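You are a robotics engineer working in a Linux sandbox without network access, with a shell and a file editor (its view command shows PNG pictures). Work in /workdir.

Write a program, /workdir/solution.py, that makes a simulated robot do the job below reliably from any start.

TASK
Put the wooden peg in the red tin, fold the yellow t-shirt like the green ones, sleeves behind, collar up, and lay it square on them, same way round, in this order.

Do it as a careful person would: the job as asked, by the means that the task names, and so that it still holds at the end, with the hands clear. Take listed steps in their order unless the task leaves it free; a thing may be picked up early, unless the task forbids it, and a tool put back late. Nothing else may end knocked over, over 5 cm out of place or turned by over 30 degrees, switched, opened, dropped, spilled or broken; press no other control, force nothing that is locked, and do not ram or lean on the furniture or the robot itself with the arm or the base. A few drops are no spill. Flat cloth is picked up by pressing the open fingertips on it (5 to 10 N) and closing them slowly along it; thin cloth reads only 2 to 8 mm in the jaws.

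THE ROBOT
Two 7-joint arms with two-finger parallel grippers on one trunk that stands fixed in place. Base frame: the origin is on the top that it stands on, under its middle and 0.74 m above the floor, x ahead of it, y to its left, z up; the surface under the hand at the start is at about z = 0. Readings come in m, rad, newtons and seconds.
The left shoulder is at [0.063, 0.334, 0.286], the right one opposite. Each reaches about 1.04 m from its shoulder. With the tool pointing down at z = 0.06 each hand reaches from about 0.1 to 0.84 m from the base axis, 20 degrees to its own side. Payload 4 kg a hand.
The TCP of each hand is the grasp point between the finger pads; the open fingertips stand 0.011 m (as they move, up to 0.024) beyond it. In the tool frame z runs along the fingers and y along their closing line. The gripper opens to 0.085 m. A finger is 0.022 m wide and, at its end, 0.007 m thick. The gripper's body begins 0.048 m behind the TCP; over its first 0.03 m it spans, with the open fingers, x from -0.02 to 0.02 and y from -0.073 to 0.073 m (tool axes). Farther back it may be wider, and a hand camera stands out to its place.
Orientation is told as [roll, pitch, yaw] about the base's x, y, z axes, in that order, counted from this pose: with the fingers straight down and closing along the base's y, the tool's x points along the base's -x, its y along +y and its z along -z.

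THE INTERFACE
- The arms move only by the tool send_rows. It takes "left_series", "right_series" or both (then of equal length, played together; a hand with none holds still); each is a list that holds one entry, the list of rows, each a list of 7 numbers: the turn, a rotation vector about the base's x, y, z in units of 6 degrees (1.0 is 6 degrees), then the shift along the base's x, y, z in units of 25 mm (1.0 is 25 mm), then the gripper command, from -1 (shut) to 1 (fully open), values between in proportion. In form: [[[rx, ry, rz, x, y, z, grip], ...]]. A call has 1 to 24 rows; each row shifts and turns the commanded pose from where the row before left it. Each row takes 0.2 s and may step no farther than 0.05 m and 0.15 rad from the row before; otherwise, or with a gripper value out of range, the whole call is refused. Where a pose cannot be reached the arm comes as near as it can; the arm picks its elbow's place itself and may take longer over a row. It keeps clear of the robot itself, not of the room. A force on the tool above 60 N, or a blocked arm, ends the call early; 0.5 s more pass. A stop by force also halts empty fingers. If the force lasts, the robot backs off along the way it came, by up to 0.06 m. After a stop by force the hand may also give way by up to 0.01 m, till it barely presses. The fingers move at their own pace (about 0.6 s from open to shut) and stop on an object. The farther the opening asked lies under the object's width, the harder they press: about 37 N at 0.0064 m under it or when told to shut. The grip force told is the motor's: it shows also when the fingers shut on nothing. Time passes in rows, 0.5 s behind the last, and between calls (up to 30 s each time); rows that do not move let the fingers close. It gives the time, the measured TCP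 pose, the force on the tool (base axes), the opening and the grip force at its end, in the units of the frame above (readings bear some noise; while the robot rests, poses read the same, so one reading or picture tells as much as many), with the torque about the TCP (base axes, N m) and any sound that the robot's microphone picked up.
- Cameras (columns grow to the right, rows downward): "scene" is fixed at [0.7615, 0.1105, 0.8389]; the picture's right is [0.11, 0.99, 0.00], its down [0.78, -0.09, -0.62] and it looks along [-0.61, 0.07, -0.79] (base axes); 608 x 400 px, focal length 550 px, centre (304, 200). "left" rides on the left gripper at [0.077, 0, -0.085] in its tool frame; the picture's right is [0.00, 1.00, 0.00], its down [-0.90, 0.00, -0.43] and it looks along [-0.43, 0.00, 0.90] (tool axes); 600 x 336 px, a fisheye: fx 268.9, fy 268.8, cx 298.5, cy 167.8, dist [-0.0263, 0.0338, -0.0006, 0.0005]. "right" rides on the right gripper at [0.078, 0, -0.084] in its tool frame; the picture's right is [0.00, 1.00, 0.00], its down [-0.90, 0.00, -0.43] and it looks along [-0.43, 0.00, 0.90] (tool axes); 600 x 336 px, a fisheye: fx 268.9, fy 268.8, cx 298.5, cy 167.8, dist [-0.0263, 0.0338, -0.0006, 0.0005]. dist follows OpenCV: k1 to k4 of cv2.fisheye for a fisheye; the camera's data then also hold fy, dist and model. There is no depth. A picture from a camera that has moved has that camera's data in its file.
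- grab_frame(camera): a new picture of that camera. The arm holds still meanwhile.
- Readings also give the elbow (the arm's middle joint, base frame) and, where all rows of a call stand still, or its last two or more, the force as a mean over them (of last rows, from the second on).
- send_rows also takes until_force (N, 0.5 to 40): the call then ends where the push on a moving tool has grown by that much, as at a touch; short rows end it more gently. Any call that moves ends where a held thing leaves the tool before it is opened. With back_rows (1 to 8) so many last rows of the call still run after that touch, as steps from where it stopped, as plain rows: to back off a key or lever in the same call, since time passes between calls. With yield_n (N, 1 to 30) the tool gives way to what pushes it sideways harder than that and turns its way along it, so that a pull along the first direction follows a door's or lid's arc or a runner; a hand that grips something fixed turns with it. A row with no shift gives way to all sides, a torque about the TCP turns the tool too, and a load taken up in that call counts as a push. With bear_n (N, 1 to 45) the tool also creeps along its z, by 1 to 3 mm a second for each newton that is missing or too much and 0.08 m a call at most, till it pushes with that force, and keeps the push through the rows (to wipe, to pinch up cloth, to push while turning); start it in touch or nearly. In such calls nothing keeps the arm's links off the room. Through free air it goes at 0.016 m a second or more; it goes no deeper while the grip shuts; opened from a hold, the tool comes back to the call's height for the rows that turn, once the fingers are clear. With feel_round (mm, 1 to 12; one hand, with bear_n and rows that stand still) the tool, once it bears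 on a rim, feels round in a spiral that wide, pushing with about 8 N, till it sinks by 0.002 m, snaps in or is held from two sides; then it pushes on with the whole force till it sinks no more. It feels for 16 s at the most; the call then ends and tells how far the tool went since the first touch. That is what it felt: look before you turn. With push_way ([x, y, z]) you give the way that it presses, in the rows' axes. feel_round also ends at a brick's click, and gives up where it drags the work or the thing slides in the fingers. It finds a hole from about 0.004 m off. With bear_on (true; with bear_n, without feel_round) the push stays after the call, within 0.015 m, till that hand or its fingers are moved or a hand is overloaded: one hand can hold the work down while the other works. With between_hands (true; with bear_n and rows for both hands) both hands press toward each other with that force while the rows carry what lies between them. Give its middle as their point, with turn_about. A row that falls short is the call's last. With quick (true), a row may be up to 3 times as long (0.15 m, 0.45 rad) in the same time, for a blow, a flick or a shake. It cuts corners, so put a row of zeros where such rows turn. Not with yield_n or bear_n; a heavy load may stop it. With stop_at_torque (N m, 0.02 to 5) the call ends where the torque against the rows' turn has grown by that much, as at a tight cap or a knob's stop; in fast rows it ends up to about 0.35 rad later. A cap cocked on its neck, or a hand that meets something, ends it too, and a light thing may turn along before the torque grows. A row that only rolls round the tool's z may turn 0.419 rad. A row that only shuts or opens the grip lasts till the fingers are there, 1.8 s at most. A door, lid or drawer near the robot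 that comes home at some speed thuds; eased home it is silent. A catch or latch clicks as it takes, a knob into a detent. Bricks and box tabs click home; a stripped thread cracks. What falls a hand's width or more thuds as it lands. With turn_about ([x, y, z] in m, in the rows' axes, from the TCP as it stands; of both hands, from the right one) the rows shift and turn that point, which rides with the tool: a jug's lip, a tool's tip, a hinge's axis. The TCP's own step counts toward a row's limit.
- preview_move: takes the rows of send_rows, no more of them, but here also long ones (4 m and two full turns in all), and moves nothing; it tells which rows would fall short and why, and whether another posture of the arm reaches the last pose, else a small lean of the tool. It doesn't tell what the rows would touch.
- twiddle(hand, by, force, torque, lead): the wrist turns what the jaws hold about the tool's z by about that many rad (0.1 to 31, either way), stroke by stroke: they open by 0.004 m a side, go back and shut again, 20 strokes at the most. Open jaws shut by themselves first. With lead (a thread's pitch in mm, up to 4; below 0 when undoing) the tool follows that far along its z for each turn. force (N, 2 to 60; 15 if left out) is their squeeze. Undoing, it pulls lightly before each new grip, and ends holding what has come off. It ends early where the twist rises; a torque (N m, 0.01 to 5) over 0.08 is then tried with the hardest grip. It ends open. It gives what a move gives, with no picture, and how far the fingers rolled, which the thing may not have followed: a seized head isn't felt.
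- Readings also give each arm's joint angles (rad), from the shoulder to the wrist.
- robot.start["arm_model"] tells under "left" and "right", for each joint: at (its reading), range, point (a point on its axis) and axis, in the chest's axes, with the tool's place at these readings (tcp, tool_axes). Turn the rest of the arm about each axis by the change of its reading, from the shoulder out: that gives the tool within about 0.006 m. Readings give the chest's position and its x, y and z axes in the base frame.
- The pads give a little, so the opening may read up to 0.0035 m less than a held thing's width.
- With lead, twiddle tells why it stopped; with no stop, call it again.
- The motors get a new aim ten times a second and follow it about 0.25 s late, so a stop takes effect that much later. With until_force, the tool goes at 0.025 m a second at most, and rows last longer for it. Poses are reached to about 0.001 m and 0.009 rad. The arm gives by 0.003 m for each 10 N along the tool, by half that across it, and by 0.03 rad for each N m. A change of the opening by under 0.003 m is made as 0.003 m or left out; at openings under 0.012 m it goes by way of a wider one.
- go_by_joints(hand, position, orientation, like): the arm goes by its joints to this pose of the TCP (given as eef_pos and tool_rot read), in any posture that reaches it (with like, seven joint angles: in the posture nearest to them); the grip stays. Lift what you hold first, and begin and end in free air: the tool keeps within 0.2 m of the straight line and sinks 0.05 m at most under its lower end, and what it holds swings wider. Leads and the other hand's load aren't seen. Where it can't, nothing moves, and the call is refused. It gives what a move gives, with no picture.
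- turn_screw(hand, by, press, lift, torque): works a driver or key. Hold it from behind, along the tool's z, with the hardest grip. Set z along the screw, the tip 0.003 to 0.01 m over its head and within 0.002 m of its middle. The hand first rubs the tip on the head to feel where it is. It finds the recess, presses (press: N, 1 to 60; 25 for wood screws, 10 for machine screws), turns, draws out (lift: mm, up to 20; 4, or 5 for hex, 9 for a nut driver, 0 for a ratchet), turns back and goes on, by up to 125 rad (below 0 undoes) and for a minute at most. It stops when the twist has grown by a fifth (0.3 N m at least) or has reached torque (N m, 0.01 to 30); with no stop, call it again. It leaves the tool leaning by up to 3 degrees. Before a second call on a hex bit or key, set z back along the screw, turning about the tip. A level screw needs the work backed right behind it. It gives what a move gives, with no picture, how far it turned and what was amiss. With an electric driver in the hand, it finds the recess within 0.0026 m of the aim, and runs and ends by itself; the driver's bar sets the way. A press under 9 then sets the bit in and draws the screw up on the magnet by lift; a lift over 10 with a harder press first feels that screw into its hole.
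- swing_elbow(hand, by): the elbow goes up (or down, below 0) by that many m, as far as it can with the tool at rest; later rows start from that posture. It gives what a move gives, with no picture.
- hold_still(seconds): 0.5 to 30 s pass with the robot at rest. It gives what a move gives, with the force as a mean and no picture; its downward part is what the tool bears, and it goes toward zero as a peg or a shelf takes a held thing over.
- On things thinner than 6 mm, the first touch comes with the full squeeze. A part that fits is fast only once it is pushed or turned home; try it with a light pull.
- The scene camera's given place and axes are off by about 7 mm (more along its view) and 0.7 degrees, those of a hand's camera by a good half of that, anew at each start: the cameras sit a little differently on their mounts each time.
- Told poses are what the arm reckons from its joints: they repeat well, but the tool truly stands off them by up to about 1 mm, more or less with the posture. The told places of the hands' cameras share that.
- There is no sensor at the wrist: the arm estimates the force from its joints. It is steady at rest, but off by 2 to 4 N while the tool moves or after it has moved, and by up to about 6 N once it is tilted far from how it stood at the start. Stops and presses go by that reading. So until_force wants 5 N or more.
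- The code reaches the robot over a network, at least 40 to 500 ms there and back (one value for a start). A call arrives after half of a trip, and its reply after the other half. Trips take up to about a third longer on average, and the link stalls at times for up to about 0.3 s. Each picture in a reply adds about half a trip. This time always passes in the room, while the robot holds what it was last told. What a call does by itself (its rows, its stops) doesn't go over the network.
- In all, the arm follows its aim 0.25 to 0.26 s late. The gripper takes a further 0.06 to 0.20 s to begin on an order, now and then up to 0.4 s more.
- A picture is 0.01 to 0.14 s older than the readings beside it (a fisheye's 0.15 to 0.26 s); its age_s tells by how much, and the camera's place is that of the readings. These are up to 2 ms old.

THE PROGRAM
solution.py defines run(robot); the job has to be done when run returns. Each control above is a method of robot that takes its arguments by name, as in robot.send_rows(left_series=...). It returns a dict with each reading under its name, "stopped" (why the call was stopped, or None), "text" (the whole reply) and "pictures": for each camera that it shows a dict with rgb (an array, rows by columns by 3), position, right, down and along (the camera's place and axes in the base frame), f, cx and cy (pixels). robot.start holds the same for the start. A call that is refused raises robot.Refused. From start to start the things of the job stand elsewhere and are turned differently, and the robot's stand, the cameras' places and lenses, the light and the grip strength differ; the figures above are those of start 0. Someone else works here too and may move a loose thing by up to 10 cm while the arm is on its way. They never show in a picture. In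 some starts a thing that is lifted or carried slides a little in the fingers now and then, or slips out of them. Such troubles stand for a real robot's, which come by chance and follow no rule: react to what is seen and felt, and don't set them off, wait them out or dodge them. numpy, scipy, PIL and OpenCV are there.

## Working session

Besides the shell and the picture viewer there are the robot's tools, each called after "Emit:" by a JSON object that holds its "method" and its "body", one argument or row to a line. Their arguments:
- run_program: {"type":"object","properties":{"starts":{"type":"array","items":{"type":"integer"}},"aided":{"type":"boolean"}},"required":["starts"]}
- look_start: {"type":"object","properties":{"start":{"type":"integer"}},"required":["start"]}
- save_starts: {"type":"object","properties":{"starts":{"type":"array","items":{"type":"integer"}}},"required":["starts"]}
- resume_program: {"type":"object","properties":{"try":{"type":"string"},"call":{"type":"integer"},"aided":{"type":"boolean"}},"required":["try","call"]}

Start 0 reads:
t: 0.0
left_eef_pos: [0.4501, 0.4368, 0.2553]
left_tool_rot: [0.0, -0.001, 0.0]
left_ft_force: [0.0, 0.0, 0.0]
left_moment: [0.0, 0.0, 0.0]
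left_width: 0.0852
left_grasp_force: 0.1
left_joint angles: [0.579, 0.478, 1.255, 1.731, -0.476, 1.283, -2.358]
left_elbow: [0.2319, 0.2288, 0.656]
right_eef_pos: [0.3745, 0.0376, 0.3427]
right_tool_rot: [-0.001, 0.0, 0.0]
right_ft_force: [0.0, 0.0, 0.0]
right_moment: [0.0, 0.0, 0.0]
right_width: 0.0852
right_grasp_force: 0.0
right_joint angles: [0.876, 0.414, 0.028, 1.216, -0.01, 1.511, 2.292]
right_elbow: [0.1729, -0.2031, 0.6712]
chest position: [-0.0003, 0.0001, 0.2858]
chest axes: [[1.0, 0.0004, 0.0], [-0.0004, 1.0, 0.0], [0.0, 0.0, 1.0]]
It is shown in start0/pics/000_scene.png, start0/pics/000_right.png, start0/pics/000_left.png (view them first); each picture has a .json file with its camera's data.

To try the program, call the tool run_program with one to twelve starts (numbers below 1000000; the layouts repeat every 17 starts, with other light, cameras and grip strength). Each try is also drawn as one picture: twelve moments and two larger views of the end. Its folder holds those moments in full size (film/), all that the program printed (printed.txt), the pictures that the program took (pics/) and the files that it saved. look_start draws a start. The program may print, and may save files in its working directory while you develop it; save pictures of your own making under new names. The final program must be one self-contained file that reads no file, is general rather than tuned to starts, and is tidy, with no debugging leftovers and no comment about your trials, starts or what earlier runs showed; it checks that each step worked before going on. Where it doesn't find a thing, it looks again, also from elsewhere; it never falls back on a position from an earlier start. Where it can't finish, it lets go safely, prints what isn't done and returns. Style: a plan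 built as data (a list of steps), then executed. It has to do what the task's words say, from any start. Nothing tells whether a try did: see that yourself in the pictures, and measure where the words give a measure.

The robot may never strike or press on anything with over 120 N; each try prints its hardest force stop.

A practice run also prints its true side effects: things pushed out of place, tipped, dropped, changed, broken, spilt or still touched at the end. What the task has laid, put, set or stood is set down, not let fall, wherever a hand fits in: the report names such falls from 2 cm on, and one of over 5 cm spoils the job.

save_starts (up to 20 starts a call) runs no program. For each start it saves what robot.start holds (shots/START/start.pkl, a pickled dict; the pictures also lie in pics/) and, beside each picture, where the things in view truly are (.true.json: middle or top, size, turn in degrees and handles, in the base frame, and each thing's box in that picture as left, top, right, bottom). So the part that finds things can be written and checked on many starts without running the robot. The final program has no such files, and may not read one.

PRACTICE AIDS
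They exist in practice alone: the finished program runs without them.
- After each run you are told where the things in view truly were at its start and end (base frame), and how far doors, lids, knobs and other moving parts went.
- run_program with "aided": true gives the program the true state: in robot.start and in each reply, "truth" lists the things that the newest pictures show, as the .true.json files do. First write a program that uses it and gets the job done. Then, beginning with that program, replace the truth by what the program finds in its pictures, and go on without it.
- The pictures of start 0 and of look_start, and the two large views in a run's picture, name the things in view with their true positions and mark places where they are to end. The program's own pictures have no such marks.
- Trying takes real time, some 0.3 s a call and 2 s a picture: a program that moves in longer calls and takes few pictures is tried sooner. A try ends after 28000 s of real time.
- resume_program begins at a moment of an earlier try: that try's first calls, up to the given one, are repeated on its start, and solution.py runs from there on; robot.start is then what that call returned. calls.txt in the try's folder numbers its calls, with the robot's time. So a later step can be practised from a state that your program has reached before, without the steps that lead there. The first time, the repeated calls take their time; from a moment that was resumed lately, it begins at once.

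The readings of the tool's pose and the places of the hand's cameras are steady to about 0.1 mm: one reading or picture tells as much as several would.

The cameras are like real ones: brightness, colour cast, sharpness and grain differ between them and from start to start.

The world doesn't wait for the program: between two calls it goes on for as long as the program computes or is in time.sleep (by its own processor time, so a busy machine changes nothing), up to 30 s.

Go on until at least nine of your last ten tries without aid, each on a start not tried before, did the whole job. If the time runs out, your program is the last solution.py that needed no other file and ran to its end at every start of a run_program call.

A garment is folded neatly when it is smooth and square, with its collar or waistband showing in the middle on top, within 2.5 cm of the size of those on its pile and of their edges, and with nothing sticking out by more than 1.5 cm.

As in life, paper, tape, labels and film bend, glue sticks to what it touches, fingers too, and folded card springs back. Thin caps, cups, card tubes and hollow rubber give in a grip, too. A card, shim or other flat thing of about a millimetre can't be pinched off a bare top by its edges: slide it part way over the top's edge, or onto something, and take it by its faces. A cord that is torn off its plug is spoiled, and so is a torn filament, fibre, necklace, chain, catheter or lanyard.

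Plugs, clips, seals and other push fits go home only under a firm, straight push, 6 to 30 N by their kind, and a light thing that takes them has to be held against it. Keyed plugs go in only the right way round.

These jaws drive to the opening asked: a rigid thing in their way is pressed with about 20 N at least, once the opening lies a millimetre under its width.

```bash
cd /workdir; ls -laR . | head -50; cat start0/pics/*.json; nproc; free -g; python3 -c "import cv2, numpy, scipy; print(cv2.__version__, numpy.__version__, scipy.__version__)"
```

```text
.:
total 16
drwxr-xr-x  4 agent agent 4096 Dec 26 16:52 .
drwxr-xr-x 22 root  root  4096 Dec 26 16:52 ..
drwxr-xr-x  2 agent agent 4096 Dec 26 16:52 pics
drwxr-xr-x  3 agent agent 4096 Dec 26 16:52 start0

./pics:
total 8
drwxr-xr-x 2 agent agent 4096 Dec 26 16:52 .
drwxr-xr-x 4 agent agent 4096 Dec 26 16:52 ..

./start0:
total 12
drwxr-xr-x 3 agent agent 4096 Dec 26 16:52 .
drwxr-xr-x 4 agent agent 4096 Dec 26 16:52 ..
drwxr-xr-x 2 agent agent 4096 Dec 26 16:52 pics

./start0/pics:
total 1100
drwxr-xr-x 2 agent agent   4096 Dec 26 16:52 .
drwxr-xr-x 3 agent agent   4096 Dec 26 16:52 ..
-rw-r--r-- 1 agent agent    274 Jan  1  1970 000_left.json
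-rw-r--r-- 1 agent agent 343553 Jan  1  1970 000_left.png
-rw-r--r-- 1 agent agent    274 Jan  1  1970 000_right.json
-rw-r--r-- 1 agent agent 349313 Jan  1  1970 000_right.png
-rw-r--r-- 1 agent agent    195 Jan  1  1970 000_scene.json
-rw-r--r-- 1 agent agent 406949 Jan  1  1970 000_scene.png
{"position": [0.3728, 0.4374, 0.3394], "right": [-0.0003, 1.0, -0.0025], "down": [0.9019, 0.0014, 0.4319], "along": [0.4319, -0.0022, -0.9019], "f": 268.9, "cx": 298.5, "cy": 167.8, "fy": 268.8, "dist": [-0.0263, 0.0338, -0.0006, 0.0005], "model": "fisheye", "age_s": 0.205}{"position": [0.2972, 0.0378, 0.4261], "right": [-0.0008, 1.0, -0.0013], "down": [0.9027, 0.0012, 0.4304], "along": [0.4304, -0.0008, -0.9027], "f": 268.9, "cx": 298.5, "cy": 167.8, "fy": 268.8, "dist": [-0.0263, 0.0338, -0.0006, 0.0005], "model": "fisheye", "age_s": 0.241}{"position": [0.7615, 0.1105, 0.8389], "right": [0.1118, 0.9937, 0.0], "down": [0.7828, -0.088, -0.616], "along": [-0.6121, 0.0688, -0.7878], "f": 549.5, "cx": 304.0, "cy": 200.0, "age_s": 0.045}2
               total        used        free      shared  buff/cache   available
Mem:               3           0           3           0           0           3
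Swap:              0           0           0
4.12.0 2.3.5 1.16.1
```

View /workdir/start0/pics/000_scene.png

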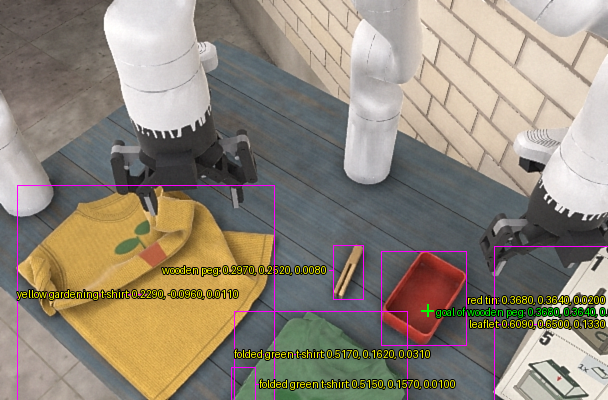

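View /workdir/start0/pics/000_right.png

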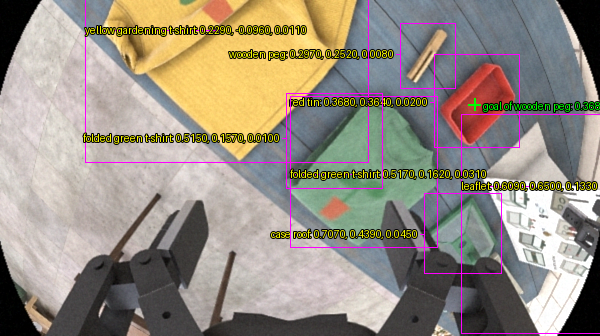

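View /workdir/start0/pics/000_left.png

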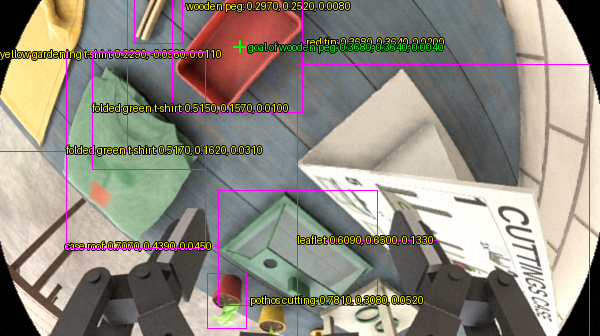

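Emit:
{"method": "save_starts", "body": {
  "starts": [0,1,2,3,4,5,6,7,8,9,10,11,12,13,14,15,16]
}}

```text
shots/0: start.pkl, pics/000_scene.true.json, pics/000_right.true.json, pics/000_left.true.json
shots/1: start.pkl, pics/000_scene.true.json, pics/000_right.true.json, pics/000_left.true.json
shots/2: start.pkl, pics/000_scene.true.json, pics/000_right.true.json, pics/000_left.true.json
shots/3: start.pkl, pics/000_scene.true.json, pics/000_right.true.json, pics/000_left.true.json
shots/4: start.pkl, pics/000_scene.true.json, pics/000_right.true.json, pics/000_left.true.json
shots/5: start.pkl, pics/000_scene.true.json, pics/000_right.true.json, pics/000_left.true.json
shots/6: start.pkl, pics/000_scene.true.json, pics/000_right.true.json, pics/000_left.true.json
shots/7: start.pkl, pics/000_scene.true.json, pics/000_right.true.json, pics/000_left.true.json
shots/8: start.pkl, pics/000_scene.true.json, pics/000_right.true.json, pics/000_left.true.json
shots/9: start.pkl, pics/000_scene.true.json, pics/000_right.true.json, pics/000_left.true.json
shots/10: start.pkl, pics/000_scene.true.json, pics/000_right.true.json, pics/000_left.true.json
shots/11: start.pkl, pics/000_scene.true.json, pics/000_right.true.json, pics/000_left.true.json
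shots/12: start.pkl, pics/000_scene.true.json, pics/000_right.true.json, pics/000_left.true.json
shots/13: start.pkl, pics/000_scene.true.json, pics/000_right.true.json, pics/000_left.true.json
shots/14: start.pkl, pics/000_scene.true.json, pics/000_right.true.json, pics/000_left.true.json
shots/15: start.pkl, pics/000_scene.true.json, pics/000_right.true.json, pics/000_left.true.json
shots/16: start.pkl, pics/000_scene.true.json, pics/000_right.true.json, pics/000_left.true.json
```

```bash
cd /workdir; ls shots/0 shots/0/pics; cat shots/0/pics/000_scene.true.json; echo; python3 -c "
import pickle
s=pickle.load(open('shots/0/start.pkl','rb'))
for k,v in s.items():
    if k=='pictures':
        for c,p in v.items(): print(c,{kk:(vv.shape if hasattr(vv,'shape') and vv.ndim>1 else vv) for kk,vv in p.items()})
    else: print(k,':',v)
"
mkdir -p view; python3 -c "
from PIL import Image
import pickle,numpy as np
for g in range(0,17,4):
    rows=[]
    for i in range(g,min(g+4,17)):
        s=pickle.load(open(f'shots/{i}/start.pkl','rb'))
        r=[np.pad(s['pictures'][c]['rgb'],((0,400-s['pictures'][c]['rgb'].shape[0]),(0,0),(0,0))) for c in ['scene','right','left']]
        rows.append(np.hstack(r))
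    Image.fromarray(np.vstack(rows)).save(f'view/starts{g}.png')
"
```

```text
shots/0:
pics
start.pkl

shots/0/pics:
000_left.json
000_left.png
000_left.true.json
000_right.json
000_right.png
000_right.true.json
000_scene.json
000_scene.png
000_scene.true.json
{"time_s": 0.0, "things": [{"name": "wooden peg", "centre": [0.297, 0.252, 0.008], "size": [0.105, 0.016, 0.016], "yaw": -31.0, "tilt": 1, "foot_top_z": [-0.001, 0.017], "box": [333, 245, 363, 299]}, {"name": "tin", "top": [0.368, 0.364, 0.004], "size": [0.079, 0.134], "yaw": 47.0}, {"name": "yellow gardening t-shirt", "centre": [0.229, -0.096, 0.011], "corners": [[0.492, -0.066, 0.004], [0.204, 0.131, 0.002], [0.034, -0.13, 0.005], [0.224, -0.319, 0.005]], "top_z": 0.058, "own_corners": [[0.492, -0.066, 0.004], [0.204, 0.131, 0.002], [0.158, 0.005, 0.001], [0.221, -0.265, 0.019]], "lies_open": 0.62, "neck": [0.075, -0.173, 0.002], "box": [17, 185, 274, 400]}, {"name": "red tin", "centre": [0.368, 0.364, 0.02], "size": [0.085, 0.14, 0.04], "yaw": 47.0, "tilt": 0, "foot_top_z": [0.0, 0.04], "box": [381, 251, 466, 345]}, {"name": "leaflet", "centre": [0.609, 0.65, 0.133], "size": [0.42, 0.193, 0.265], "yaw": 45.0, "tilt": 0, "foot_top_z": [0.0, 0.265], "box": [494, 246, 608, 400]}, {"name": "case roof", "centre": [0.707, 0.439, 0.045], "size": [0.22, 0.16, 0.089], "yaw": 45.0, "tilt": 0, "foot_top_z": [0.0, 0.089]}, {"name": "folded green t-shirt", "centre": [0.517, 0.162, 0.031], "size": [0.215, 0.244, 0.021], "yaw": 48.0, "tilt": 0, "foot_top_z": [0.021, 0.041], "box": [234, 311, 407, 400]}, {"name": "folded green t-shirt", "centre": [0.515, 0.157, 0.01], "size": [0.215, 0.244, 0.021], "yaw": 45.0, "tilt": 0, "foot_top_z": [-0.002, 0.022], "box": [231, 367, 255, 400]}, {"name": "pothos cutting", "centre": [0.781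, 0.308, 0.052], "size": [0.055, 0.063, 0.104], "yaw": 45.0, "tilt": 0, "foot_top_z": [0.0, 0.104]}]}
stopped : None
text : t: 0.0
left_eef_pos: [0.4501, 0.4368, 0.2553]
left_tool_rot: [0.0, -0.001, 0.0]
left_ft_force: [0.0, 0.0, 0.0]
left_moment: [0.0, 0.0, 0.0]
left_width: 0.0852
left_grasp_force: 0.1
left_joint angles: [0.579, 0.478, 1.255, 1.731, -0.476, 1.283, -2.358]
left_elbow: [0.2319, 0.2288, 0.656]
right_eef_pos: [0.3745, 0.0376, 0.3427]
right_tool_rot: [-0.001, 0.0, 0.0]
right_ft_force: [0.0, 0.0, 0.0]
right_moment: [0.0, 0.0, 0.0]
right_width: 0.0852
right_grasp_force: 0.0
right_joint angles: [0.876, 0.414, 0.028, 1.216, -0.01, 1.511, 2.292]
right_elbow: [0.1729, -0.2031, 0.6712]
chest position: [-0.0003, 0.0001, 0.2858]
chest axes: [[1.0, 0.0004, 0.0], [-0.0004, 1.0, 0.0], [0.0, 0.0, 1.0]]
t : 0.0
left_eef_pos : [0.4501, 0.4368, 0.2553]
left_tool_rot : [0.0, -0.001, 0.0]
left_ft_force : [0.0, 0.0, 0.0]
left_moment : [0.0, 0.0, 0.0]
left_width : 0.0852
left_grasp_force : 0.1
left_joint angles : [0.579, 0.478, 1.255, 1.731, -0.476, 1.283, -2.358]
left_elbow : [0.2319, 0.2288, 0.656]
right_eef_pos : [0.3745, 0.0376, 0.3427]
right_tool_rot : [-0.001, 0.0, 0.0]
right_ft_force : [0.0, 0.0, 0.0]
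right_moment : [0.0, 0.0, 0.0]
right_width : 0.0852
right_grasp_force : 0.0
right_joint angles : [0.876, 0.414, 0.028, 1.216, -0.01, 1.511, 2.292]
right_elbow : [0.1729, -0.2031, 0.6712]
chest position : [-0.0003, 0.0001, 0.2858]
chest axes : [[1.0, 0.0004, 0.0], [-0.0004, 1.0, 0.0], [0.0, 0.0, 1.0]]
scene {'position': array([0.7615, 0.1105, 0.8389]), 'right': array([0.1118, 0.9937, 0.    ]), 'down': array([ 0.7828, -0.088 , -0.616 ]), 'along': array([-0.6121,  0.0688, -0.7878]), 'f': 549.5, 'cx': 304.0, 'cy': 200.0, 'age_s': 0.045, 'rgb': (400, 608, 3)}
right {'position': array([0.2972, 0.0378, 0.4261]), 'right': array([-8.0e-04,  1.0e+00, -1.3e-03]), 'down': array([0.9027, 0.0012, 0.4304]), 'along': array([ 4.304e-01, -8.000e-04, -9.027e-01]), 'f': 268.9, 'cx': 298.5, 'cy': 167.8, 'fy': 268.8, 'dist': array([-0.0263,  0.0338, -0.0006,  0.0005]), 'model': 'fisheye', 'age_s': 0.241, 'rgb': (336, 600, 3)}
left {'position': array([0.3728, 0.4374, 0.3394]), 'right': array([-3.0e-04,  1.0e+00, -2.5e-03]), 'down': array([0.9019, 0.0014, 0.4319]), 'along': array([ 0.4319, -0.0022, -0.9019]), 'f': 268.9, 'cx': 298.5, 'cy': 167.8, 'fy': 268.8, 'dist': array([-0.0263,  0.0338, -0.0006,  0.0005]), 'model': 'fisheye', 'age_s': 0.205, 'rgb': (336, 600, 3)}
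arm_model : {'left': {'at': [0.57927, 0.47874, 1.25489, 1.73067, -0.47613, 1.28352, -2.35829], 'range': [[-3.05433, 3.05433], [-2.19911, 2.19911], [-3.05433, 3.05433], [0.03491, 2.53073], [-3.05433, 3.05433], [-2.04204, 2.04204], [-3.05433, 3.05433]], 'point': [[0.06, 0.33, -0.1283], [0.0629, 0.3345, 0.0], [0.1475, 0.2868, 0.1868], [0.2321, 0.2291, 0.3707], [0.3773, 0.3655, 0.309], [0.4494, 0.437, 0.2791], [0.4499, 0.4367, 0.1116]], 'axis': [[0.0, 0.0, -1.0], [0.5475, 0.8368, 0.0], [0.3855, -0.2522, 0.8875], [-0.5359, 0.7219, 0.4379], [0.6802, 0.6764, -0.2826], [-0.7055, 0.7087, -0.002], [0.002, -0.0009, -1.0]], 'slides': [False, False, False, False, False, False, False], 'tcp': [0.4502, 0.4366, -0.0304], 'tool_axes': [[-1.0, 0.0002, -0.002], [0.0002, 1.0, -0.0009], [0.002, -0.0009, -1.0]]}, 'right': {'at': [0.87685, 0.41452, 0.02775, 1.2158, -0.01117, 1.51111, 2.29092], 'range': [[-3.05433, 3.05433], [-2.19911, 2.19911], [-3.05433, 3.05433], [0.03491, 2.53073], [-3.05433, 3.05433], [-2.04204, 2.04204], [-3.05433, 3.05433]], 'point': [[0.06, -0.33, -0.1283], [0.0641, -0.3334, 0.0], [0.1232, -0.2724, 0.1926], [0.1726, -0.203, 0.3851], [0.305, -0.0424, 0.3727], [0.3746, 0.0372, 0.3664], [0.3745, 0.0374, 0.1989]], 'axis': [[0.0, 0.0, 1.0], [-0.7688, 0.6395, 0.0], [-0.2576, -0.3096, -0.9153], [-0.7522, 0.6588, -0.0112], [-0.6582, -0.7505, 0.0593], [-0.7519, 0.6593, 0.0001], [-0.0002, -0.0003, 1.0]], 'slides': [False, False, False, False, False, False, False], 'tcp': [0.3745, 0.0374, 0.0569], 'tool_axes': [[-1.0, -0.0001, -0.0002], [-0.0001, 1.0, 0.0003], [0.0002, 0.0003, -1.0]]}}
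```

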